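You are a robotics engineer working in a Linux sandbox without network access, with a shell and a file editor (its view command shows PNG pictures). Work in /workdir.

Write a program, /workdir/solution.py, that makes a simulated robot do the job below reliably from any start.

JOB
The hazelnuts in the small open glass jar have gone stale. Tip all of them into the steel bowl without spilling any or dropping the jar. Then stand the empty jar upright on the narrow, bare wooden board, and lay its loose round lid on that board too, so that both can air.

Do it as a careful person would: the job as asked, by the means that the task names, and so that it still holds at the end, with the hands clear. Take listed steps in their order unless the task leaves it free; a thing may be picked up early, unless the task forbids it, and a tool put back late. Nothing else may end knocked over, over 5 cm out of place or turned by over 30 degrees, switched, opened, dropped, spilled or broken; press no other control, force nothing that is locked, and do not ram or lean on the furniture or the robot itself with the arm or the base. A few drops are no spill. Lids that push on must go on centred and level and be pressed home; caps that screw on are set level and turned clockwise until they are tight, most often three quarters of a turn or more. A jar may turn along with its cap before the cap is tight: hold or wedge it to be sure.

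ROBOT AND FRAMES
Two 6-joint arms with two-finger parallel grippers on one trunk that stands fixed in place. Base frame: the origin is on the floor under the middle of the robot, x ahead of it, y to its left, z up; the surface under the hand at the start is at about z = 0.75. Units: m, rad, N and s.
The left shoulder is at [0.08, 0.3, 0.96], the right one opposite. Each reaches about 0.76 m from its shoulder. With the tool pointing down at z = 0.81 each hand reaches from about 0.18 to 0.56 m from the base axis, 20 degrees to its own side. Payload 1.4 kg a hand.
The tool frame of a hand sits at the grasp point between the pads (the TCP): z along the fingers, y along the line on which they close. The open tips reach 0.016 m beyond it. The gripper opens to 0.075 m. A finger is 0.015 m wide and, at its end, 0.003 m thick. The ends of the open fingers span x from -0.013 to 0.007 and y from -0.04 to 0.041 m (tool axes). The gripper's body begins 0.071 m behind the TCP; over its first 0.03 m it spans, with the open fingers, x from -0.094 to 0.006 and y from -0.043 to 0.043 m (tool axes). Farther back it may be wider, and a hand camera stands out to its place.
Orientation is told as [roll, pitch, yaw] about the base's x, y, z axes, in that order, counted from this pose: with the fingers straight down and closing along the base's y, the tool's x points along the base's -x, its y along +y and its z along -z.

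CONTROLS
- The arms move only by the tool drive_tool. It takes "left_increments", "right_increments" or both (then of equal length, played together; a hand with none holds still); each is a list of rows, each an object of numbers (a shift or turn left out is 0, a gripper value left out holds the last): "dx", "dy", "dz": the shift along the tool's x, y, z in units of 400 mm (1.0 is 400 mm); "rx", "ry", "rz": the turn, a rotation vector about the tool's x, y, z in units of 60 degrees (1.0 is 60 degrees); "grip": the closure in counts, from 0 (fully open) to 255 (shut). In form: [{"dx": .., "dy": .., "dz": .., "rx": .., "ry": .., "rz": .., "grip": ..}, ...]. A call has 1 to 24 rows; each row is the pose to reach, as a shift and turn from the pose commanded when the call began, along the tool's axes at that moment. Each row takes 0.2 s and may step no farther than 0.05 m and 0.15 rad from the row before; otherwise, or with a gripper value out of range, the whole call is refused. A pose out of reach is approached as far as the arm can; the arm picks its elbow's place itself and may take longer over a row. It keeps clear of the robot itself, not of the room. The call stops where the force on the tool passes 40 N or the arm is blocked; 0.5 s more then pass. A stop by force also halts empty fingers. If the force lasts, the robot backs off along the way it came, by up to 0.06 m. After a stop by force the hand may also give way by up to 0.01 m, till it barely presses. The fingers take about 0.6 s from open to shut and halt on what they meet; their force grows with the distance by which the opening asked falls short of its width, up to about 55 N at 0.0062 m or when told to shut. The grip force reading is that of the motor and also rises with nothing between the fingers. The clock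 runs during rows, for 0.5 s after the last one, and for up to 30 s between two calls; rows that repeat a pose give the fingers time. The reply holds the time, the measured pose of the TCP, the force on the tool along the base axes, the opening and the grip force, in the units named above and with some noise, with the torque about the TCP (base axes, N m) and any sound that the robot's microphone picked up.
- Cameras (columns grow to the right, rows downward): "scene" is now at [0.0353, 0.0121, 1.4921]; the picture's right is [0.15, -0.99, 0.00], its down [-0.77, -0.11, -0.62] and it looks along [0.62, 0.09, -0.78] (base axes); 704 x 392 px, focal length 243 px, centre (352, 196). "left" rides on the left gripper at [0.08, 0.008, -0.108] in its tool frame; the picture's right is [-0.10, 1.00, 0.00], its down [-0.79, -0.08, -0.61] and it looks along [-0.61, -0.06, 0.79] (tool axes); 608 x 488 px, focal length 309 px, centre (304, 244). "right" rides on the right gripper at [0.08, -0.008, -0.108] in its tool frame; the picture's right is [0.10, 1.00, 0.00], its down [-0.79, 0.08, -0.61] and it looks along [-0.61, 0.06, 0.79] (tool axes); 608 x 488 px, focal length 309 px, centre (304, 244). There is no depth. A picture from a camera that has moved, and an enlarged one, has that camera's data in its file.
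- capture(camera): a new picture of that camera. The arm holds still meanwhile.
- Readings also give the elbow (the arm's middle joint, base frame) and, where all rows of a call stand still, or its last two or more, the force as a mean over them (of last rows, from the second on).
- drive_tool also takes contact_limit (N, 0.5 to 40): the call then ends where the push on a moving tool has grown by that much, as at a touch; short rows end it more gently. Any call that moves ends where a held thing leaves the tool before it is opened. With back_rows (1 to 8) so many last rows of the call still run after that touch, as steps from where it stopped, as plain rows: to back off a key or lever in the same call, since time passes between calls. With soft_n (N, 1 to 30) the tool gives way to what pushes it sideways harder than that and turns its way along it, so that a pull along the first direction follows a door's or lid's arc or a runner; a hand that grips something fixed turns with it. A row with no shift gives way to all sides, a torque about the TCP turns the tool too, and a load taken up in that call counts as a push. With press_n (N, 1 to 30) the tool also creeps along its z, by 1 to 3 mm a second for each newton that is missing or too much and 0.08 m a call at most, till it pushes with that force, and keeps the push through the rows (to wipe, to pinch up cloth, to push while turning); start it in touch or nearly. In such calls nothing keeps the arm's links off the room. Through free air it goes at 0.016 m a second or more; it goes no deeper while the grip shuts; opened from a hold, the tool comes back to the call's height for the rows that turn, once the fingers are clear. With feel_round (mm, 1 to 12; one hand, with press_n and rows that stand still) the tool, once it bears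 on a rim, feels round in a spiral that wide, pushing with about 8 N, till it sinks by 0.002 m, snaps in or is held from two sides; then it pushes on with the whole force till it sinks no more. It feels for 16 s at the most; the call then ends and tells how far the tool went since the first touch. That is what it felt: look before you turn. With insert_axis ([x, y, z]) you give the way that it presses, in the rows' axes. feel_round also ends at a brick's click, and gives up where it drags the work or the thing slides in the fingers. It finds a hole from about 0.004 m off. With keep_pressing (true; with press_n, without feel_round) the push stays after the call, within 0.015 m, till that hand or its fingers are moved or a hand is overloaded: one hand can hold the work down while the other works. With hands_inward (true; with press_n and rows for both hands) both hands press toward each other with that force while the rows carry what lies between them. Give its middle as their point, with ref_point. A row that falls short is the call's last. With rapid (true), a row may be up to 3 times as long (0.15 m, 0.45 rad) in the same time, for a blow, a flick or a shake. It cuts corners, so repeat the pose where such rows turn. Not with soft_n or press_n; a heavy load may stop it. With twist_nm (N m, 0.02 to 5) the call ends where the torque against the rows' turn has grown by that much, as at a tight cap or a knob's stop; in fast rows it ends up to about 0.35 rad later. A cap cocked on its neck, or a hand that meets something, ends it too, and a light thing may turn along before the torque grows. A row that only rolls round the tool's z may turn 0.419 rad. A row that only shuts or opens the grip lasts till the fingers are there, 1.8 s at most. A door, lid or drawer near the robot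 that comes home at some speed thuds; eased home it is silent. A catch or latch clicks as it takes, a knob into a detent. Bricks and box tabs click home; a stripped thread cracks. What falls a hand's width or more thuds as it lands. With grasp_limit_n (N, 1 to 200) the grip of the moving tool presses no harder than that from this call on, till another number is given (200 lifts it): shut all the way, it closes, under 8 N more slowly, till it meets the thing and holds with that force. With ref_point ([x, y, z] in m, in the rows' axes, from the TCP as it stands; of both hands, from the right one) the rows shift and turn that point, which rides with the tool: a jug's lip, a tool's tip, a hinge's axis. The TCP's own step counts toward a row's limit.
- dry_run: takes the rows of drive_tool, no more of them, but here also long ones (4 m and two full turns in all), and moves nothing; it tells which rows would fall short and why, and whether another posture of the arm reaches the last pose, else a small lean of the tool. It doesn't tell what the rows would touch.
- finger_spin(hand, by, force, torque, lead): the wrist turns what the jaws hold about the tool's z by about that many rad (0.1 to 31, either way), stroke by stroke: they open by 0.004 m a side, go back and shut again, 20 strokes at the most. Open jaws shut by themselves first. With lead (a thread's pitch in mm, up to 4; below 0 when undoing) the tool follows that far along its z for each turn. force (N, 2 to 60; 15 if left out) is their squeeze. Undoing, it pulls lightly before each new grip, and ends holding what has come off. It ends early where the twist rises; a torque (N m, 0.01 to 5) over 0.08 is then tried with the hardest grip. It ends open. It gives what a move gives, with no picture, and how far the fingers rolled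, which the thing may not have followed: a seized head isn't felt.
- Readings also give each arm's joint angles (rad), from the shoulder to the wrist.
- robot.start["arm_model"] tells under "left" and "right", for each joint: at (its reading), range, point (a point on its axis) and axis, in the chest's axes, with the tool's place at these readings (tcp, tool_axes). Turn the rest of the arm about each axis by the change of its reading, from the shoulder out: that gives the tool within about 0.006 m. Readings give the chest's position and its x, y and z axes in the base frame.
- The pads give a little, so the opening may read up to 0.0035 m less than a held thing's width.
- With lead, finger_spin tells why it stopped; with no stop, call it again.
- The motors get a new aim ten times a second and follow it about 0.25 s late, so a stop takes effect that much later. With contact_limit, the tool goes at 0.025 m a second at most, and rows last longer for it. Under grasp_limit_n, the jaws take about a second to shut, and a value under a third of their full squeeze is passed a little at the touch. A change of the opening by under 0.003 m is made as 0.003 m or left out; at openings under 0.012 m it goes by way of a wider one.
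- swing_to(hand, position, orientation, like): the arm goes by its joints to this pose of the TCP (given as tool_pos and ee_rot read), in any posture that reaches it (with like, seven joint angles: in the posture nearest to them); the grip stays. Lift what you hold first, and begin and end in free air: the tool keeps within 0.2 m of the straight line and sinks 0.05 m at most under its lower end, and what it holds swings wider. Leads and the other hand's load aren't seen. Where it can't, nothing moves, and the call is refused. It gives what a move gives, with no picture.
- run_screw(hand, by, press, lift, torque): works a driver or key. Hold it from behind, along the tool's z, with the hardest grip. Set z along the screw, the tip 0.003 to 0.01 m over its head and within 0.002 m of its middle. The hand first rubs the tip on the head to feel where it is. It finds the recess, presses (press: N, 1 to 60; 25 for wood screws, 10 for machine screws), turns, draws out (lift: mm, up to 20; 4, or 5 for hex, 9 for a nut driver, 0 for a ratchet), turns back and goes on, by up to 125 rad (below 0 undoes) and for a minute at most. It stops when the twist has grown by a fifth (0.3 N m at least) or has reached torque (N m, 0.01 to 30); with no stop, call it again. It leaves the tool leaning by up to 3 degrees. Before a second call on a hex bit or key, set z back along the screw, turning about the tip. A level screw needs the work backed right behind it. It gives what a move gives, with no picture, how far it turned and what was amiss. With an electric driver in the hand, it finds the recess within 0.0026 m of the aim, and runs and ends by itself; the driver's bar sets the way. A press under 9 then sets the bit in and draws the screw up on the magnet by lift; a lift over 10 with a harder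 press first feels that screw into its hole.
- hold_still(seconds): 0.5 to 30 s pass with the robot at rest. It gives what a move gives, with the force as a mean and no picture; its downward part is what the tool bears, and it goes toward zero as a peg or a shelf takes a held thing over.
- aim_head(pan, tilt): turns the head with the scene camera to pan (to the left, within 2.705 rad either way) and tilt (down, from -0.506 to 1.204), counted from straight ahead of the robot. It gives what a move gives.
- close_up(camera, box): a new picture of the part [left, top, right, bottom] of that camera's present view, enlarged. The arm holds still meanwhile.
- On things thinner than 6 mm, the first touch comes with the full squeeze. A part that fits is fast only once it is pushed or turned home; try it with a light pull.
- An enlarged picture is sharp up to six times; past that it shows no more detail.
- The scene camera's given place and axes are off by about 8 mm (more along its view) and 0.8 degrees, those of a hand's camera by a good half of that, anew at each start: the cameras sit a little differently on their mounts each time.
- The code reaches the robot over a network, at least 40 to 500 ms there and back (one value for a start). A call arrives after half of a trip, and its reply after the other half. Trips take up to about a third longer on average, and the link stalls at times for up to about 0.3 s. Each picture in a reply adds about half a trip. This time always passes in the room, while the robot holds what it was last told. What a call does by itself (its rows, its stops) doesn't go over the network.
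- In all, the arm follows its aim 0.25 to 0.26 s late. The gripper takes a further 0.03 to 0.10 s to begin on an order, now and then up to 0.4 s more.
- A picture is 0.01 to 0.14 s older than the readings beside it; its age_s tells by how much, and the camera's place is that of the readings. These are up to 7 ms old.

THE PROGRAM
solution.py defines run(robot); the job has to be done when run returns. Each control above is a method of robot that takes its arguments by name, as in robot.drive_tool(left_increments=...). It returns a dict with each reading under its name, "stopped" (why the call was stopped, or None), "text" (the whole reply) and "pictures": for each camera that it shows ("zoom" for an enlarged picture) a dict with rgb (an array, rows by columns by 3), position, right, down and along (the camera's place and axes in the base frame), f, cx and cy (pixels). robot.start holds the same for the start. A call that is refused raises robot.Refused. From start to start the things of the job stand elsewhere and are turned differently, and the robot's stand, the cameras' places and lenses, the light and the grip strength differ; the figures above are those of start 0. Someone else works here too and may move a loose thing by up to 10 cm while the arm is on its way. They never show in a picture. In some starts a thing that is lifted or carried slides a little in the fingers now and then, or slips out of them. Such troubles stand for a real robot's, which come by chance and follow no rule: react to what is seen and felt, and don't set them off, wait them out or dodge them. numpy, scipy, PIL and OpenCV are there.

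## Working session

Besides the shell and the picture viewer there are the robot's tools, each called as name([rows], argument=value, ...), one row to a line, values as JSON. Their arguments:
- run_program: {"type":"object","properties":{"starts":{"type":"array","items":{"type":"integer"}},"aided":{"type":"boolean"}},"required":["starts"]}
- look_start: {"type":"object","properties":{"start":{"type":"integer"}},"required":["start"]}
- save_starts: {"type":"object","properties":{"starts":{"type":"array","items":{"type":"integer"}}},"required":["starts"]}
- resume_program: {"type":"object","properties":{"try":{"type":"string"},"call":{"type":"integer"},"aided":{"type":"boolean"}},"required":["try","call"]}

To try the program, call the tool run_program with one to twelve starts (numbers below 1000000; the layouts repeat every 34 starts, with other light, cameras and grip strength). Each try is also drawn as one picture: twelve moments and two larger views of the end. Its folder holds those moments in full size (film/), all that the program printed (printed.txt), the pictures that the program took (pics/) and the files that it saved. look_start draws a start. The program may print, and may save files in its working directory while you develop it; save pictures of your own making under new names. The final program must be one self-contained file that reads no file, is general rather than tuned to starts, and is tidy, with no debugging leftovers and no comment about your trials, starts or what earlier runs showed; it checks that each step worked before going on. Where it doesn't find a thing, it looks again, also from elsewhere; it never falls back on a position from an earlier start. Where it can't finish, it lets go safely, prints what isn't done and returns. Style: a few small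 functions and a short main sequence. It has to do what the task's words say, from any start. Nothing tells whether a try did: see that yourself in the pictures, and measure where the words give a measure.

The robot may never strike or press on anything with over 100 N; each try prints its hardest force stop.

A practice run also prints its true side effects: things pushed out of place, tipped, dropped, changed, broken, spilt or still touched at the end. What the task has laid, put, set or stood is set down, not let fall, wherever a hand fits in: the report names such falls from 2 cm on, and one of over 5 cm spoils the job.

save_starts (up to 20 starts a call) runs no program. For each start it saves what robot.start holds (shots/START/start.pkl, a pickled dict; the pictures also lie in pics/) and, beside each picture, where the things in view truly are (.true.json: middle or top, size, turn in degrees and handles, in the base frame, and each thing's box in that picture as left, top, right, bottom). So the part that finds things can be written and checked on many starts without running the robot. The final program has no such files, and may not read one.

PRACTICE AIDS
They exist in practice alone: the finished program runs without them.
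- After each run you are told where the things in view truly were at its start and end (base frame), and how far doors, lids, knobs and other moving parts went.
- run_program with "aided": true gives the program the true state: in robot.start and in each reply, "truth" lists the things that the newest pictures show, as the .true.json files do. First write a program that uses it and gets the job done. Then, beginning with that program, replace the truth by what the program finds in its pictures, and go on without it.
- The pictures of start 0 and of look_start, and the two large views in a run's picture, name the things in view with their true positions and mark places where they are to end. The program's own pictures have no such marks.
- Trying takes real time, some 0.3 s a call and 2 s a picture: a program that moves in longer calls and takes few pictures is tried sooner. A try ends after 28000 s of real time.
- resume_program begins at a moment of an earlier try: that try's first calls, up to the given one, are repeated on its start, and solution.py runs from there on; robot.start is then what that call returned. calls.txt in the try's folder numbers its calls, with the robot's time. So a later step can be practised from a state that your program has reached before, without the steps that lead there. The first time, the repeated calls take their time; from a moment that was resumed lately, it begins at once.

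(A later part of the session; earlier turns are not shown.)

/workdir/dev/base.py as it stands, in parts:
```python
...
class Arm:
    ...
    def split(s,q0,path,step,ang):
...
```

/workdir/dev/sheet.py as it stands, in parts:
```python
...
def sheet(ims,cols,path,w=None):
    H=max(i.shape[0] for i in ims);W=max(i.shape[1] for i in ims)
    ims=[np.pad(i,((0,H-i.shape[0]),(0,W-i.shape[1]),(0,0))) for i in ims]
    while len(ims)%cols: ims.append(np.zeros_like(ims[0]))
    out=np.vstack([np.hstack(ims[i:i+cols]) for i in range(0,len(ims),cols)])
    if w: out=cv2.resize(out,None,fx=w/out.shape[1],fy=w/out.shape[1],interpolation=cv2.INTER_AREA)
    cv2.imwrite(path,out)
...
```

```bash
cd /workdir && ls && ls dev && cat dev/kin.py
```

```text
dev
kin_check.py
pics
runs
shots
solution.py
start0
view
base.py
e1.py
e2.py
e3.py
e4.py
e5.py
hull.py
kin.py
mk.sh
pour_search.py
sag.py
sheet.py
t1.py
tail.py
import numpy as np
from scipy.spatial.transform import Rotation

TABLE = 0.75
JAR_R, JAR_H, MOUTH_R = 0.034, 0.114, 0.024
BOWL_R, BOWL_H = 0.1, 0.101
X, Y, UP = np.eye(3)
DOWN = np.diag([-1.0, 1.0, -1.0])
ROOT = {'left': np.array([0.06, 0.3, 0.96]), 'right': np.array([0.06, -0.3, 0.96])}
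MIRROR = {'left': np.array([-1, 1, 1, 1, -1, -1]), 'right': np.ones(6)}
SHOULDER, UPPER, FORE, SKEW, WRIST = 0.02, 0.264, 0.2522, 0.240, 0.074
HAND = np.array([0.044, 0.0, 0.1663])
LOW = np.array([-2.58, -1.536, SKEW, -1.536, -1.536, -2.059])
HIGH = np.array([2.58, 2.059, 3.054, 1.536, 1.536, 2.059])
TIPS = [(-0.003, s * 0.039, 0.008, 0.010) for s in (1, -1)]
HULL = np.array(TIPS + [(x, s * y, z, r) for s in (1, -1) for x, y, z, r in (
    (-0.012, 0.042, -0.025, 0.016), (-0.02, 0.05, -0.065, 0.024), (-0.075, 0.055, -0.082, 0.022))]
    + [(-0.075, 0, -0.09, 0.026), (-0.044, 0, -0.12, 0.035), (-0.044, 0, -0.166, 0.04),
       (0.0, 0, -0.125, 0.015), (0.04, 0, -0.122, 0.012), (0.085, 0, -0.115, 0.02)])

def turn(axis, angle):
    vec = np.asarray(axis, float) * np.asarray(angle, float)[..., None]
    return Rotation.from_rotvec(vec.reshape(-1, 3)).as_matrix().reshape(vec.shape[:-1] + (3, 3))

def heading(angle):
    return np.stack([np.cos(angle), np.sin(angle), np.zeros_like(angle)], -1)

def attitude(yaw, dip):
    return turn(UP, yaw) @ turn(Y, np.asarray(dip) - np.pi / 2) @ DOWN

def inverse(side, pos, rot):
    wrist = pos - rot @ HAND - ROOT[side]
    swing = np.arctan2(wrist[..., 1], wrist[..., 0])
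    m = turn(UP, -swing) @ rot
    pitch = np.arctan2(m[..., 0, 2], m[..., 2, 2]) % (2 * np.pi)
    out = np.hypot(wrist[..., 0], wrist[..., 1]) - SHOULDER - WRIST * np.sin(pitch)
    up = wrist[..., 2] - WRIST * np.cos(pitch)
    span = np.hypot(out, up)
    bend = np.arccos(np.clip((span ** 2 - UPPER ** 2 - FORE ** 2) / (2 * UPPER * FORE), -1, 1))
    lift = np.arctan2(out, up) - np.arctan2(FORE * np.sin(bend), UPPER + FORE * np.cos(bend))
    q = np.stack([swing, lift, bend + SKEW, pitch - lift - bend - SKEW,
                  -np.arcsin(np.clip(m[..., 1, 2], -1, 1)), np.arctan2(m[..., 1, 0], m[..., 1, 1])], -1)
    slack = np.minimum(q - LOW, HIGH - q)
    slack[..., 2] = np.minimum(HIGH[2] - q[..., 2], (UPPER + FORE - span) * 10)
    return q, slack.min(-1)

def forward(side, q):
    swing = turn(UP, q[..., 0])
    elbow = ROOT[side] + swing @ X * SHOULDER + swing @ turn(Y, q[..., 1]) @ UP * UPPER
    knuckle = elbow + swing @ turn(Y, q[..., 1] + q[..., 2] - SKEW) @ UP * FORE
    link = swing @ turn(Y, q[..., 1:4].sum(-1))
    wrist = knuckle + link @ UP * WRIST
    rot = link @ turn(X, q[..., 4]) @ turn(UP, q[..., 5])
    return wrist + rot @ HAND, rot, np.stack([elbow, (elbow + knuckle) / 2, knuckle, wrist - link @ X * 0.06], -2)

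def place(pos, rot, points):
    return pos[..., None, :] + points @ np.swapaxes(rot, -1, -2)

def clearance(side, q, obstacles, load=np.zeros((0, 4))):
    pos, rot, links = forward(side, q)
    hull = np.vstack([HULL, load])
    centres = np.concatenate([place(pos, rot, hull[:, :3]), links], -2)
    radii = np.r_[hull[:, 3], [0.042] * 4]
    gap = centres[..., 2] - TABLE
    for x, y, r, top in obstacles:
        aside = np.hypot(centres[..., 0] - x, centres[..., 1] - y) - r
        gap = np.minimum(gap, np.hypot(np.maximum(aside, 0), np.maximum(centres[..., 2] - top, 0)))
    return (gap - radii).min(-1)

def from_reading(side, j):
    return (np.delete(j, 2) - [0, 0, 0, 0, np.pi / 2, 0]) * MIRROR[side]
def to_reading(side, q):
    return np.insert(q * MIRROR[side] + [0, 0, 0, 0, np.pi / 2, 0], 2, 0.0).tolist()

def jar_hull(foot, axis):
    return np.array([[*(foot + axis * h), r] for h, r in ((0.022, 0.04), (0.07, 0.038), (0.1, 0.031))])

def plan_pour(side, start, foot, axis, bowl, short=0.0, top_tilt=170, dbg=False):
    """foot, axis: the jar in the tool frame."""
    across = np.cross(Y, axis); across /= np.linalg.norm(across)
    upright = np.stack([across, np.cross(axis, across), axis])      # tool -> jar
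    hull = np.vstack([HULL, jar_hull(foot, axis)])
    way, spin = (g.ravel() for g in np.meshgrid(*[np.radians(np.arange(0, 360, 8))] * 2))
    ahead = heading(way)
    toward = bowl[:2] - ROOT[side][:2]
    aim = np.r_[bowl[:2] - short * toward / np.linalg.norm(toward), 0]
    cost = trail = None
    for tilt in np.radians(np.arange(60, top_tilt + 1, 10)):
        tip = turn(np.cross(UP, ahead), tilt + 0 * way)
        rot = tip @ turn(UP, way + spin) @ upright
        lip = rot @ (foot + axis * JAR_H) + (tip @ ahead[..., None])[..., 0] * MOUTH_R
        pos = aim - ahead * 0.025 * np.sin(tilt) - lip * [1, 1, 0]
        centres = place(pos, rot, hull[:, :3])
        aside = np.maximum(np.linalg.norm(centres[..., :2] - bowl[:2], axis=-1) - BOWL_R, 0)
        room = (hull[:, 3] + 0.022) ** 2 - aside ** 2
        floor = np.where(room > 0, TABLE + BOWL_H + np.sqrt(np.abs(room)), TABLE + 0.04 + hull[:, 3])
        pos[:, 2] = (floor - centres[..., 2]).max(1)
        q, slack = inverse(side, pos, rot)
        keep = slack > 0.08
        keep[keep] = clearance(side, q[keep], [(*bowl[:2], BOWL_R, TABLE + BOWL_H)]) > 0.018
        if not keep.any():
            return None
        q, drop = q[keep], (pos + lip)[keep, 2] - TABLE - BOWL_H
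        own = drop * (10 if tilt > 1.6 else 1) + 0.02 / slack[keep]
        if cost is None:
            swept = start + (q - start) * np.linspace(0, 1, 8)[:, None, None]
            steep = (forward(side, swept)[1] @ axis)[..., 2].min(0) < np.cos(np.radians(66))
            cost, trail = own + 1e3 * steep + 0.2 * ((q - start) ** 2).sum(1), q[:, None]
        else:
            step = q[:, None] - trail[:, -1]
            total = cost + 4 * (step ** 2).sum(-1) + 1e3 * (np.abs(step).max(-1) > 0.4)
            cost, trail = total.min(1) + own, np.concatenate([trail[total.argmin(1)], q[:, None]], 1)
    return (trail[cost.argmin()], cost.min()) if cost.min() < 1e3 else None
```

```bash
cd /workdir && cat dev/base.py && cat dev/tail.py && cat dev/mk.sh && cat dev/sheet.py && cat dev/e5.py
```

```text
import pickle
np.set_printoptions(precision=4,suppress=True,linewidth=170)
STIFFNESS = np.array([80.0, 80.0, 80.0, 10.0, 10.0, 10.0])
FRICTION = np.array([0.002, 0.011, 0.008, 0.007, 0.003, 0.003])
def rotvec(R): return Rotation.from_matrix(R).as_rotvec()
def proj(p,X):
    d=np.array(X)-p['position']; z=d@p['along']
    return np.stack([p['cx']+p['f']*(d@p['right'])/z, p['cy']+p['f']*(d@p['down'])/z],-1)
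LOG=[];MOVES=[]
class Arm:
    def __init__(s,robot,side):
        s.robot,s.side=robot,side; s.read(robot.start); s.goal=s.q.copy(); s.cmd=s.q.copy()
        s.weight=0.0; s.way=np.zeros(6); s.trim=np.zeros(6)
    def read(s,r):
        s.r=r; s.pos=np.array(r[s.side+'_tool_pos']); s.rot=Rotation.from_euler('xyz',r[s.side+'_ee_rot']).as_matrix()@DOWN
        s.q=from_reading(s.side,r[s.side+'_joint angles']); s.width=r[s.side+'_grip_width']
    def show(s,tag):
        r=s.r;k=s.side;p,R,_=forward(k,s.goal)
        print(tag,'t',r['clock'],'stop',r['stopped'],'pos',s.pos,'err',((s.pos-p)*1000).round(1),'dq',(s.q-s.goal).round(3),'F',r[k+'_force'],'w',r[k+'_grip_width'],r[k+'_gripper_force'])
        for l in r['text'].split('\n'):
            if not l.startswith(('left_','right_','chest','head','clock')) and 'joints allow' not in l: print('    !',l)
    def lever(s,q):
        return (forward(s.side,q)[0][2]-forward(s.side,q+1e-4*np.eye(6))[0][:,2])/1e-4
    def aim(s,q):
        moved=np.abs(q-s.goal)>4e-4
        s.way=np.where(moved,np.sign(q-s.goal),s.way); s.goal=q
        s.cmd=np.clip(q-s.weight*s.lever(q)/STIFFNESS+FRICTION*s.way+s.trim,LOW+0.01,HIGH-0.01)
        return forward(s.side,s.cmd)[:2]
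    def swing(s,q):
        pos,rot=s.aim(q)
        r=s.robot.swing_to(hand=s.side,position=pos.tolist(),orientation=Rotation.from_matrix(rot@DOWN).as_euler('xyz').tolist(),like=to_reading(s.side,q))
        s.read(r); s.show('swing')
    def split(s,q0,path,step,ang):
        qs=[]
        for q in path:
            p,R,_=forward(s.side,np.linspace(q0,q,9))
            far=np.linalg.norm(np.diff(p,axis=0),axis=1).max()*8
            tw=np.linalg.norm(rotvec(np.swapaxes(R[:-1],1,2)@R[1:]),axis=1).max()*8
            n=max(1,int(np.ceil(max(far/step,tw/ang))))
            qs+=list(np.linspace(q0,q,n+1)[1:]);q0=q
        return qs
    def follow(s,path,step=0.03,ang=0.1,grip=None,**kw):
        c0=s.cmd;cm=[]
        for q in s.split(s.goal,path,step,ang): s.aim(q);cm.append(s.cmd)
        cm=s.split(c0,cm,0.045,0.14)
        for i in range(0,len(cm),24):
            p0,R0,_=forward(s.side,c0);rows=[]
            for c0 in cm[i:i+24]:
                p,R,_=forward(s.side,c0)
                row=dict(zip(('dx','dy','dz','rx','ry','rz'),np.r_[R0.T@(p-p0)/0.4,rotvec(R0.T@R)/(np.pi/3)].tolist()))
                if grip is not None: row['grip']=grip
                rows.append(row)
            r=s.robot.drive_tool(**{s.side+'_increments':rows},**kw)
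            s.read(r)
            if r['stopped']:
                s.show('go');s.cmd=s.q.copy();s.goal=s.q.copy(); return r['stopped']
        s.show('go')
        MOVES.append(dict(side=s.side,cmd=s.cmd,q=s.q,way=s.way.copy(),weight=s.weight))
    def line(s,pos,rot=None,**kw):
        p0,R0,_=forward(s.side,s.goal)
        rot=R0 if rot is None else rot
        t=np.linspace(0,1,int(np.linalg.norm(pos-p0)/0.03)+2)[1:]
        q,m=inverse(s.side,p0+(pos-p0)*t[:,None],R0@turn(rotvec(R0.T@rot),t))
        return s.follow(q,**kw)
    def settle(s):
        e=s.goal-s.q
        s.trim=s.trim+e; s.way=np.where(np.abs(e)>0.002,np.sign(e),s.way)
        s.follow([s.goal])
    def grip(s,g,**kw): return s.follow([s.goal],grip=g,**kw)
def truth(r):
    return {x['name'].split()[-1]:x for x in r['truth']}
def snap(robot,tag,cam,X=None,zoom=3,arm=None):
    if X is None: r=robot.capture(camera=cam);p=r['pictures'][cam]
    else:
        u,v=proj(SCENE[0],X);w,h=352/zoom,196/zoom
        u=np.clip(u,w,704-w);v=np.clip(v,h,392-h)
        r=robot.close_up(camera=cam,box=[int(u-w),int(v-h),int(u+w),int(v+h)]);p=r['pictures']['zoom']
    LOG.append(dict(tag=tag,cam=cam,pic=p,truth=r.get('truth'),read={k:v for k,v in arm.r.items() if k not in('pictures','truth')} if arm else None))
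    return r
SCENE=[None]
def save(): pickle.dump(LOG,open('log.pkl','wb')); pickle.dump(MOVES,open('moves.pkl','wb'))

_run=run
def run(robot):
    try: _run(robot)
    finally: save()
#!/bin/bash
cd /workdir; cat dev/kin.py dev/base.py dev/$1.py dev/tail.py > solution.py
import pickle,sys,cv2,numpy as np,glob
def sheet(ims,cols,path,w=None):
    H=max(i.shape[0] for i in ims);W=max(i.shape[1] for i in ims)
    ims=[np.pad(i,((0,H-i.shape[0]),(0,W-i.shape[1]),(0,0))) for i in ims]
    while len(ims)%cols: ims.append(np.zeros_like(ims[0]))
    out=np.vstack([np.hstack(ims[i:i+cols]) for i in range(0,len(ims),cols)])
    if w: out=cv2.resize(out,None,fx=w/out.shape[1],fy=w/out.shape[1],interpolation=cv2.INTER_AREA)
    cv2.imwrite(path,out)
def proj(p,X):
    d=np.array(X)-p['position']; z=d@p['along']
    return np.stack([p['cx']+p['f']*(d@p['right'])/z, p['cy']+p['f']*(d@p['down'])/z],-1)
if __name__=='__main__':
    L=pickle.load(open(glob.glob(f'runs/{sys.argv[1]}*/log.pkl')[0],'rb'))
    cols=int(sys.argv[2]);w=int(sys.argv[3])
    sel=[int(x) for x in sys.argv[4].split(',')] if len(sys.argv)>4 else range(len(L))
    ims=[]
    for i in sel:
        e=L[i]
        im=cv2.cvtColor(e['pic']['rgb'],cv2.COLOR_RGB2BGR)
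        for t in e.get('truth') or []:
            if 'jar' in t['name'] and t['tilt']<3:
                a=np.linspace(0,6.283,24);c=t['centre']
                for r,z in((0.027,c[2]+.057),(0.034,c[2]-.057)):
                    for u,v in proj(e['pic'],np.stack([c[0]+r*np.cos(a),c[1]+r*np.sin(a),z+0*a],-1)):
                        if abs(u)<2000 and abs(v)<2000: cv2.circle(im,(int(u),int(v)),1,(0,255,0),-1)
        cv2.putText(im,f"{i} {e['tag']}",(5,22),0,0.7,(0,0,255),2)
        ims.append(im)
    sheet(ims,cols,'view/a.png',w)
def best_yaw(side,xy,z0,z1,dip,obst):
    yaws=np.radians(np.arange(0,360,3));G=attitude(yaws,dip+0*yaws)
    q,m=inverse(side,np.r_[xy,z0],G);q2,m2=inverse(side,np.r_[xy,z1],G);m=np.minimum(m,m2)
    c=clearance(side,q2,obst)
    sc=np.where(c>0.015,np.minimum(m,0.5)-0.1*np.abs(q[:,4]),-9);i=np.argmax(sc)
    return (G[i],yaws[i]) if m[i]>0.05 and sc[i]>-1 else (None,None)
def run(robot):
    T=truth(robot.start)
    L,R=Arm(robot,'left'),Arm(robot,'right')
    j,b,l,d=[np.array(T[k]['centre']) for k in ('jar','bowl','lid','board')]
    park={A:np.array([1.2*(1 if A is L else -1),-0.45,1.9,1.0,0,0]) for A in (L,R)}
    for A in (R,L):
        A.line(A.pos+UP*0.07);A.follow([park[A]],step=0.04,ang=0.12)
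    robot.aim_head(pan=0.0,tilt=1.0)
    p=SCENE[0]=snap(robot,'base','scene',arm=L)['pictures']['scene']
    snap(robot,'over','scene',np.array([0.5,0,0.75]),460/p['f'],L)
    for n,X,f in (('jar',j,1400),('lid',l,1400),('bowl',b,1100),('board',d,1100)):
        snap(robot,n,'scene',X,f/p['f'],L)
    obst=[(*b[:2],0.1,0.851)]
    def transit(A,pos,G):
        q=inverse(A.side,pos,G)[0]
        for lift in (0,0.04,0.08,0.12,0.16):
            p0,R0,_=forward(A.side,A.goal)
            qa=inverse(A.side,np.r_[p0[:2],max(p0[2],0.93+lift)],R0)[0];qb=inverse(A.side,np.r_[pos[:2],max(pos[2],0.93+lift)],G)[0]
            if clearance(A.side,np.linspace(qa,qb,20),obst+[(*j[:2],0.034,0.864)]).min()>0.02: break
        A.follow([qa,qb,q],step=0.04,ang=0.12)
    dip=np.radians(48 if d[0]>0.6 else 70)
    G,yaw=best_yaw('right',l[:2],0.77,0.86,dip,obst+[(*j[:2],0.034,0.864)])
    if G is not None:
        transit(R,np.r_[l[:2],0.86],G);snap(robot,'lid0','right',arm=R)
        if clearance('right',inverse('right',np.r_[l[:2],0.81],G)[0],obst+[(*j[:2],0.034,0.864)])>0.012:
            R.line(np.r_[l[:2],0.81],G);snap(robot,'lid1','right',arm=R)
    G,yaw=best_yaw('right',j[:2],0.82,0.94,np.radians(30),obst)
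    if G is not None:
        transit(R,np.r_[j[:2],0.94]-heading(yaw)*0.03,G);snap(robot,'down0','right',arm=R)
        R.line(np.r_[j[:2],0.90],G);snap(robot,'down1','right',arm=R)
    tw=d[:2]-ROOT['right'][:2];far=np.linalg.norm(tw);yaw=np.arctan2(tw[1],tw[0])
    xy=ROOT['right'][:2]+tw/far*min(far-0.03,0.64)
    transit(R,np.r_[xy,0.93],attitude(yaw,np.radians(45)));snap(robot,'board','right',arm=R)
    for A in (L,R):
        G,yaw=best_yaw(A.side,j[:2],0.82,0.95,np.radians(147),obst)
        if G is not None:
            if A is L: transit(R,*forward('right',park[R])[:2])
            transit(A,np.r_[j[:2],0.95],G);snap(robot,'up0',A.side,arm=A)
            A.line(np.r_[j[:2],0.895],G);snap(robot,'up1',A.side,arm=A)
            break
```

```bash
cd /workdir && python dev/sheet.py 009_start0 4 1800 && python - <<'E'
import pickle,glob
for d in sorted(glob.glob('runs/009_*')):
    L=pickle.load(open(d+'/log.pkl','rb'))
    print(d,[e['tag'] for e in L])
E
```

```text
runs/009_start0 ['base', 'over', 'jar', 'lid', 'bowl', 'board', 'lid0', 'lid1', 'down0', 'down1', 'board', 'up0', 'up1']
runs/009_start1 ['base', 'over', 'jar', 'lid', 'bowl', 'board', 'lid0', 'lid1', 'down0', 'down1', 'board', 'up0', 'up1']
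runs/009_start10 ['base', 'over', 'jar', 'lid', 'bowl', 'board', 'lid0', 'lid1', 'down0', 'down1', 'board', 'up0', 'up1']
runs/009_start11 ['base', 'over', 'jar', 'lid', 'bowl', 'board', 'lid0', 'lid1', 'down0', 'down1', 'board', 'up0', 'up1']
runs/009_start2 ['base', 'over', 'jar', 'lid', 'bowl', 'board', 'lid0', 'lid1', 'down0', 'down1', 'board', 'up0', 'up1']
runs/009_start3 ['base', 'over', 'jar', 'lid', 'bowl', 'board', 'lid0', 'lid1', 'down0', 'down1', 'board', 'up0', 'up1']
runs/009_start4 ['base', 'over', 'jar', 'lid', 'bowl', 'board', 'lid0', 'down0', 'down1', 'board', 'up0', 'up1']
runs/009_start5 ['base', 'over', 'jar', 'lid', 'bowl', 'board', 'lid0', 'lid1', 'down0', 'down1', 'board', 'up0', 'up1']
runs/009_start6 ['base', 'over', 'jar', 'lid', 'bowl', 'board', 'lid0', 'lid1', 'down0', 'down1', 'board', 'up0', 'up1']
runs/009_start7 ['base', 'over', 'jar', 'lid', 'bowl', 'board', 'lid0', 'lid1', 'down0', 'down1', 'board', 'up0', 'up1']
runs/009_start8 ['base', 'over', 'jar', 'lid', 'bowl', 'board', 'lid0', 'lid1', 'down0', 'down1', 'board']
runs/009_start9 ['base', 'over', 'jar', 'lid', 'bowl', 'board', 'lid0', 'lid1', 'down0', 'down1', 'board']
```

View /workdir/view/a.png

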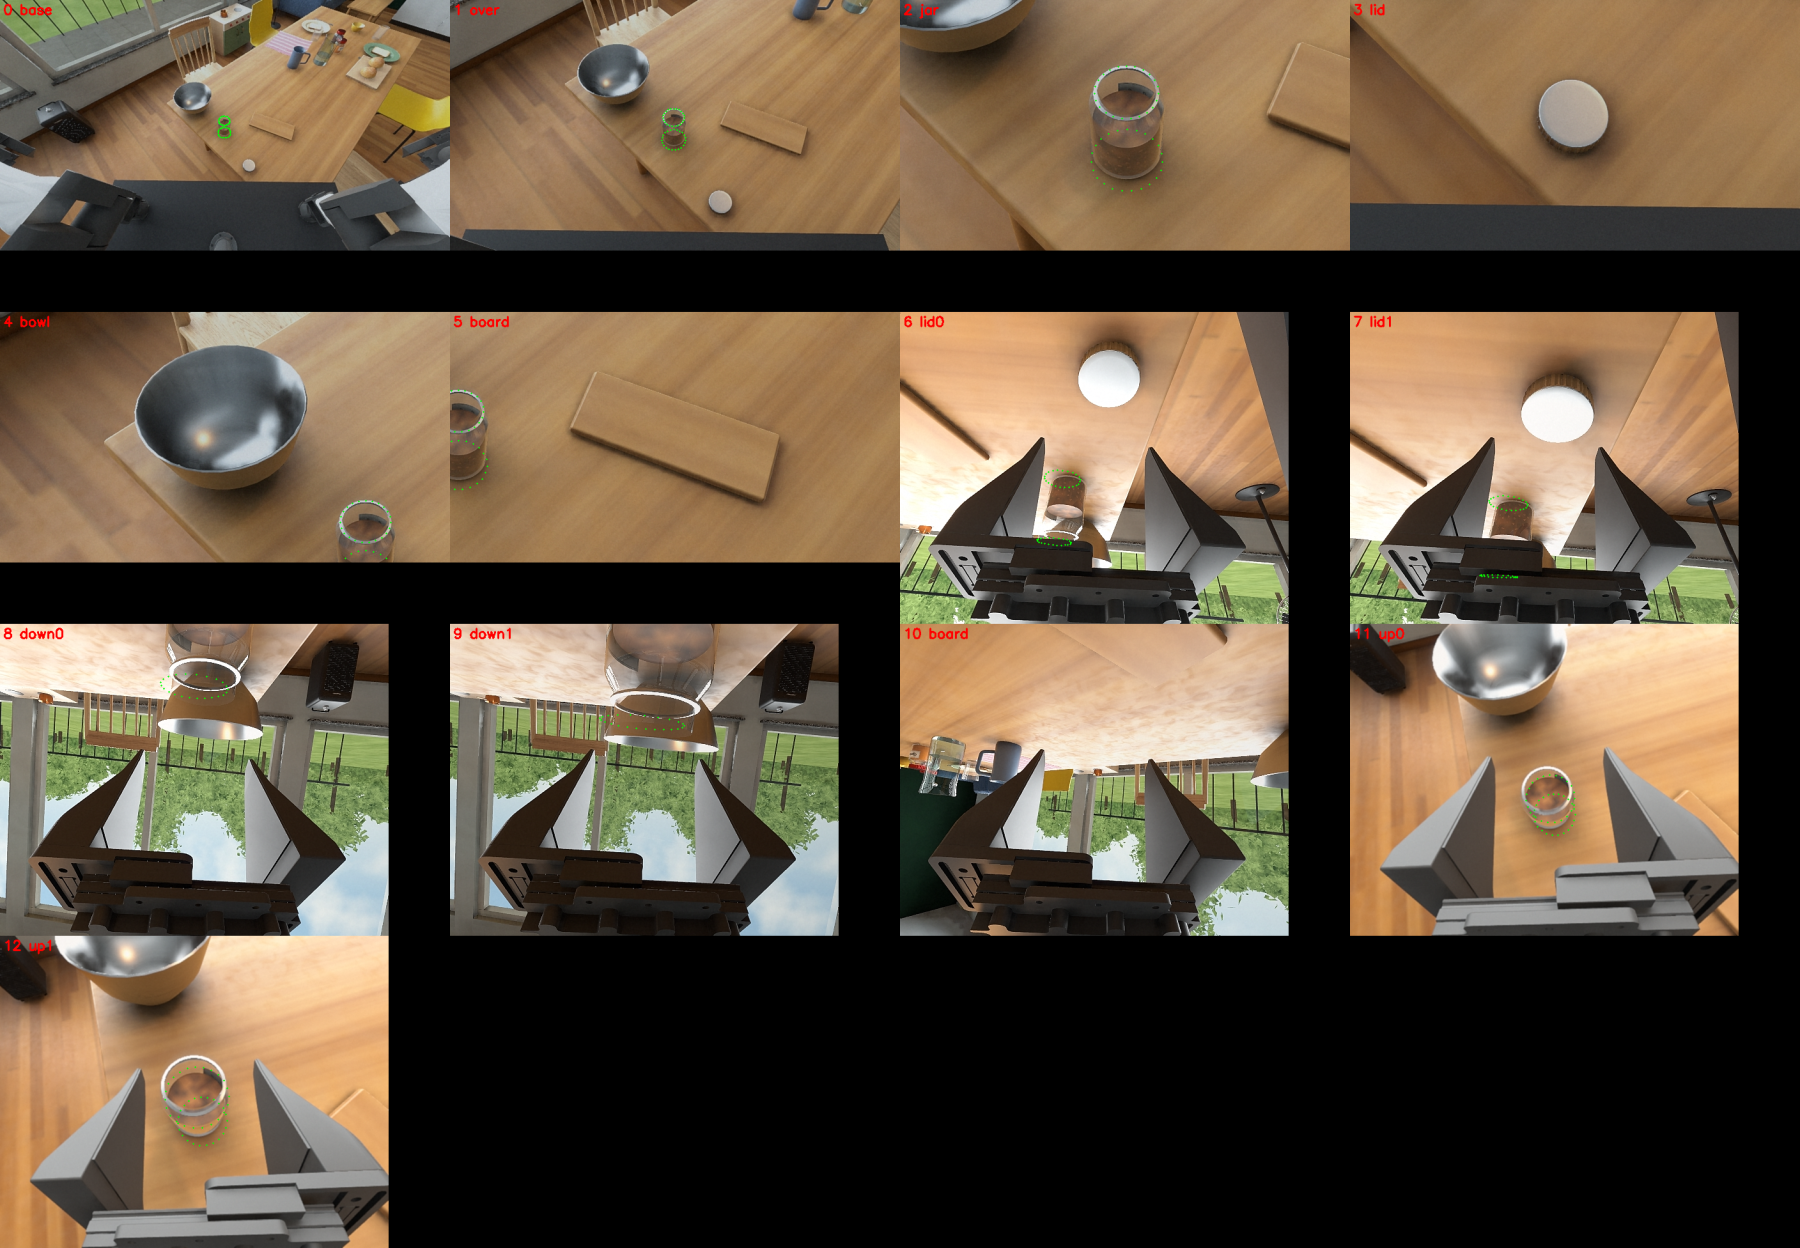

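```bash
cd /workdir && cat > dev/bytag.py <<'E'
import pickle,sys,cv2,numpy as np,glob
sys.path.insert(0,'dev')
from sheet import sheet,proj
tags=sys.argv[2].split(',');cols=int(sys.argv[3]);w=int(sys.argv[4])
ims=[]
for d in sorted(glob.glob(f'runs/{sys.argv[1]}*/log.pkl'),key=lambda s:int(s.split('start')[1].split('/')[0])):
    for e in pickle.load(open(d,'rb')):
        if e['tag'] in tags and (len(sys.argv)<7 or e['cam'][0] in sys.argv[6]):
            im=cv2.cvtColor(e['pic']['rgb'],cv2.COLOR_RGB2BGR)
            if len(sys.argv)>5 and sys.argv[5]!='-':
                l,t,r,b=map(int,sys.argv[5].split(','));im=im[t:b,l:r].copy()
            cv2.putText(im,d.split('start')[1].split('/')[0],(5,22),0,0.7,(0,0,255),2)
            ims.append(im)
sheet(ims,cols,'view/a.png',w)
E
python dev/bytag.py 009 down0,down1 6 1800 130,0,480,290
```

```text
(no output)
```

View /workdir/view/a.png

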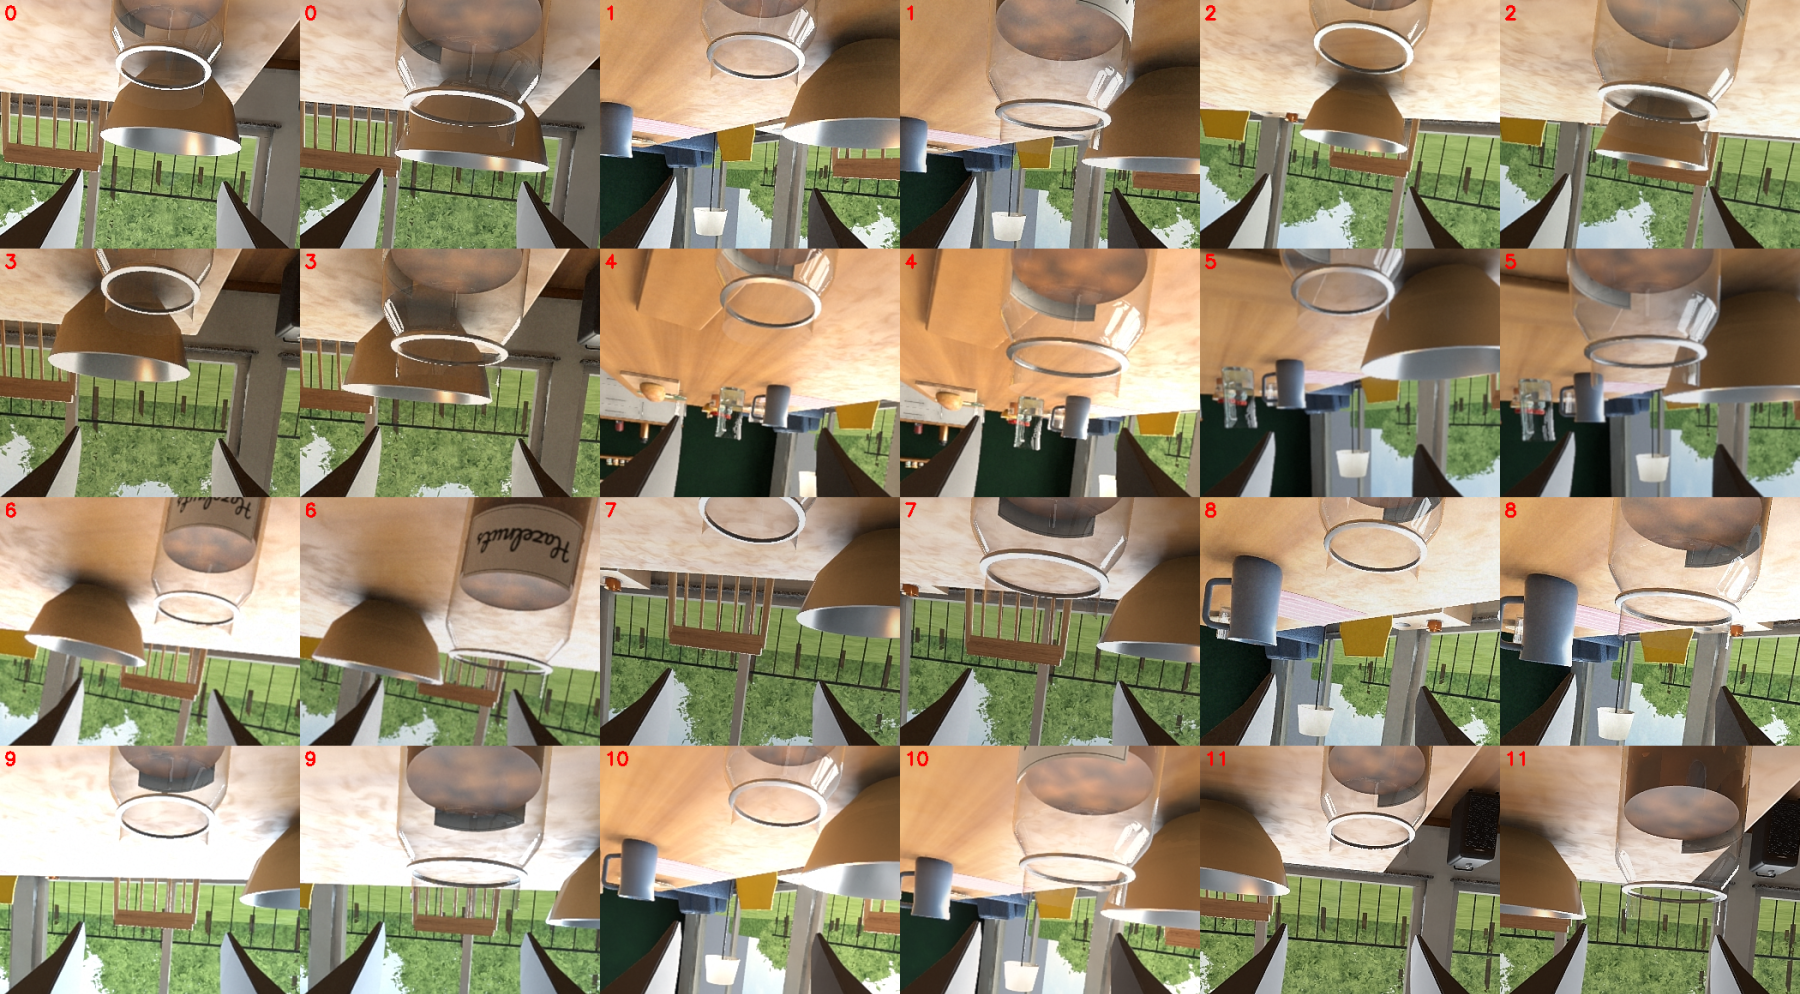

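```bash
cd /workdir && python - <<'E'
import pickle,glob,numpy as np
np.set_printoptions(precision=3,suppress=True,linewidth=170)
for s in range(12):
    L=pickle.load(open(f'runs/009_start{s}/log.pkl','rb'))
    first={}
    for e in L:
        for t in e['truth'] or []:
            k=t['name'].split()[-1]
            if k not in first: first[k]=np.array(t['centre'])
            elif np.linalg.norm(first[k]-t['centre'])>0.002:
                print(s,e['tag'],k,np.array(t['centre'])-first[k],e['read']['clock']); first[k]=np.array(t['centre'])
    e=[e for e in L if e['tag']=='down1'][0]
    print(s,'   tool-jar',np.array(e['read']['right_tool_pos'])-first['jar'])
E
tail -20 runs/009_start6/printed.txt | cut -c1-250; ls runs/009_start6
```

```text
0    tool-jar [-0.001  0.002  0.092]
1    tool-jar [-0.002  0.001  0.091]
2    tool-jar [-0.002 -0.001  0.094]
3    tool-jar [-0.002  0.     0.093]
4    tool-jar [-0.001  0.001  0.095]
5    tool-jar [-0.001  0.     0.093]
6    tool-jar [ 0.002 -0.001  0.094]
7    tool-jar [-0.002  0.002  0.092]
8    tool-jar [-0.002 -0.001  0.096]
9    tool-jar [-0.     0.001  0.092]
10    tool-jar [-0.    -0.002  0.094]
11    tool-jar [-0.001 -0.001  0.092]
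go t 1.2 stop None pos [ 0.3968 -0.2969  0.9538] err [-1.7  0.1 -0.3] dq [ 0.001  0.002  0.002  0.005  0.    -0.   ] F [-3.4, 0.6, -2.9] w 0.075 0.0
go t 4.2 stop None pos [ 0.1543 -0.5403  1.0728] err [-0.1  2.5 -0.8] dq [-0.003 -0.016  0.016 -0.007 -0.009 -0.01 ] F [0.3, -3.8, 2.6] w 0.075 0.1
go t 5.4 stop None pos [0.3992 0.2961 0.9543] err [ 0.1 -0.8  0.1] dq [-0.002  0.007 -0.009  0.008 -0.    -0.002] F [0.6, -0.4, -2.2] w 0.075 0.0
go t 8.4 stop None pos [0.1558 0.5415 1.0746] err [ 1.4 -1.3  1. ] dq [-0.008 -0.007  0.002 -0.002 -0.     0.005] F [1.9, 0.4, 1.5] w 0.075 0.0
go t 15.5 stop None pos [ 0.3296 -0.0458  0.8577] err [-0.4  0.2 -2.3] dq [ 0.003  0.002  0.009 -0.013  0.008  0.01 ] F [0.1, 0.0, 2.3] w 0.075 0.1
go t 16.7 stop None pos [ 0.329  -0.0459  0.8086] err [-1.   0.1 -1.4] dq [ 0.003  0.002  0.004 -0.006  0.008  0.01 ] F [-0.1, 1.1, 2.4] w 0.075 0.1
go t 19.8 stop None pos [0.2987 0.1105 0.9409] err [ 1.7 -2.5  0.9] dq [-0.004 -0.004 -0.002  0.012  0.006  0.   ] F [3.4, 3.5, -1.8] w 0.075 0.1
go t 21.0 stop None pos [0.3137 0.1377 0.9007] err [ 1.7 -1.3  0.7] dq [-0.003 -0.003  0.002  0.     0.    -0.004] F [-2.7, -5.9, 1.0] w 0.075 0.0
go t 23.7 stop None pos [ 0.5611 -0.0376  0.9321] err [2.7 0.4 2.1] dq [-0.002  0.008 -0.022  0.012 -0.007 -0.01 ] F [-5.0, -1.7, -0.7] w 0.075 0.0
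go t 30.5 stop None pos [ 0.1552 -0.5405  1.0731] err [ 0.8  2.3 -0.5] dq [ 0.004 -0.014  0.013 -0.007 -0.002 -0.003] F [2.6, -2.7, 3.6] w 0.075 0.0
go t 38.7 stop None pos [0.31   0.1436 0.9481] err [-2.   4.6 -1.9] dq [ 0.002  0.     0.009  0.013  0.007 -0.007] F [0.9, -1.4, 1.3] w 0.075 0.0
go t 39.8 stop None pos [0.3102 0.1414 0.8944] err [-1.8  2.4 -0.6] dq [-0.001 -0.004  0.01   0.002  0.006 -0.005] F [-0.1, -0.4, 2.0] w 0.075 0.1
calls.txt
film
film.png
log.pkl
moves.pkl
pics
printed.txt
solution.py
```

```bash
cd /workdir && python dev/sheet.py 009_start6 3 1500 6,7,8,9,11,12 && python - <<'E'
import pickle,glob,numpy as np
np.set_printoptions(precision=3,suppress=True,linewidth=170)
L=pickle.load(open(f'runs/009_start6/log.pkl','rb'))
for e in L[6:]: print(e['tag'],e['read']['right_ee_rot'],e['read']['right_joint angles'],[t['centre'] for t in e['truth'] if 'jar' in t['name']], e['pic']['f'])
E
```

```text
lid0 [-0.004, -0.351, 0.725] [0.759, 0.321, 0.0, 1.951, 0.518, 1.587, 0.031] [[0.312, 0.139, 0.807]] 309.1
lid1 [-0.004, -0.349, 0.726] [0.759, 0.421, 0.0, 2.035, 0.337, 1.587, 0.031] [[0.312, 0.139, 0.807]] 309.1
down0 [-0.006, -1.042, 1.042] [1.047, 0.182, 0.0, 2.124, -0.206, 1.58, 0.002] [[0.312, 0.139, 0.807]] 309.1
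down1 [-0.005, -1.049, 1.05] [1.047, 0.368, 0.0, 2.068, -0.342, 1.574, -0.002] [[0.312, 0.139, 0.807]] 309.1
board [-0.003, -0.785, 0.496] [0.482, 0.639, 0.0, 1.326, 0.389, 1.564, -0.01] [[0.312, 0.139, 0.807]] 309.1
up0 [-0.002, -0.698, -1.191] [-1.196, -0.464, 0.0, 1.915, 0.993, 1.569, -0.003] [[0.312, 0.139, 0.807]] 309.1
up1 [-0.002, -0.698, -1.191] [-1.196, -0.464, 0.0, 1.915, 0.993, 1.569, -0.003] [[0.312, 0.139, 0.807]] 309.1
```

View /workdir/view/a.png

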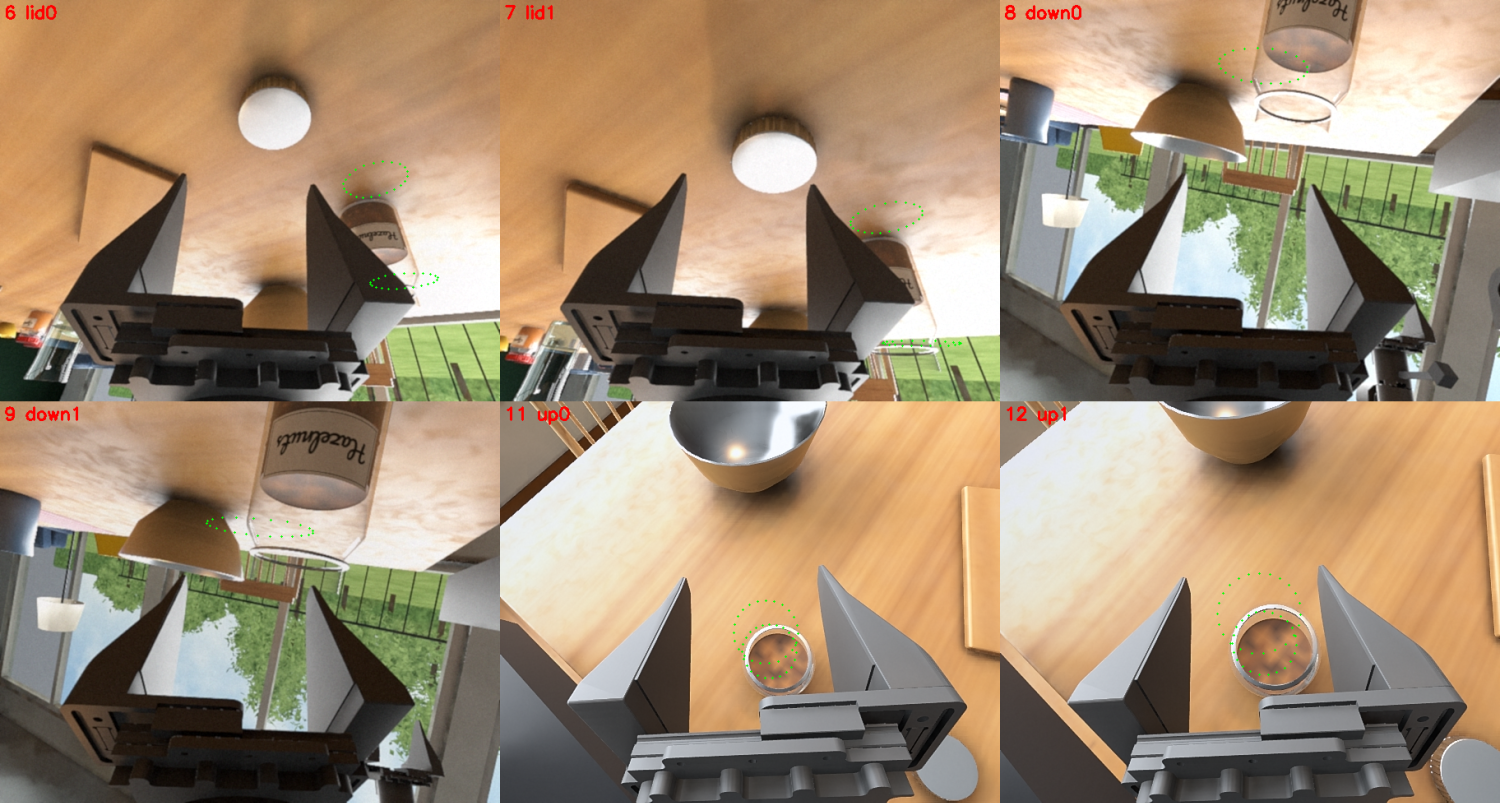

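```bash
cd /workdir && python dev/bytag.py 009 over 3 1800
```

```text
(no output)
```

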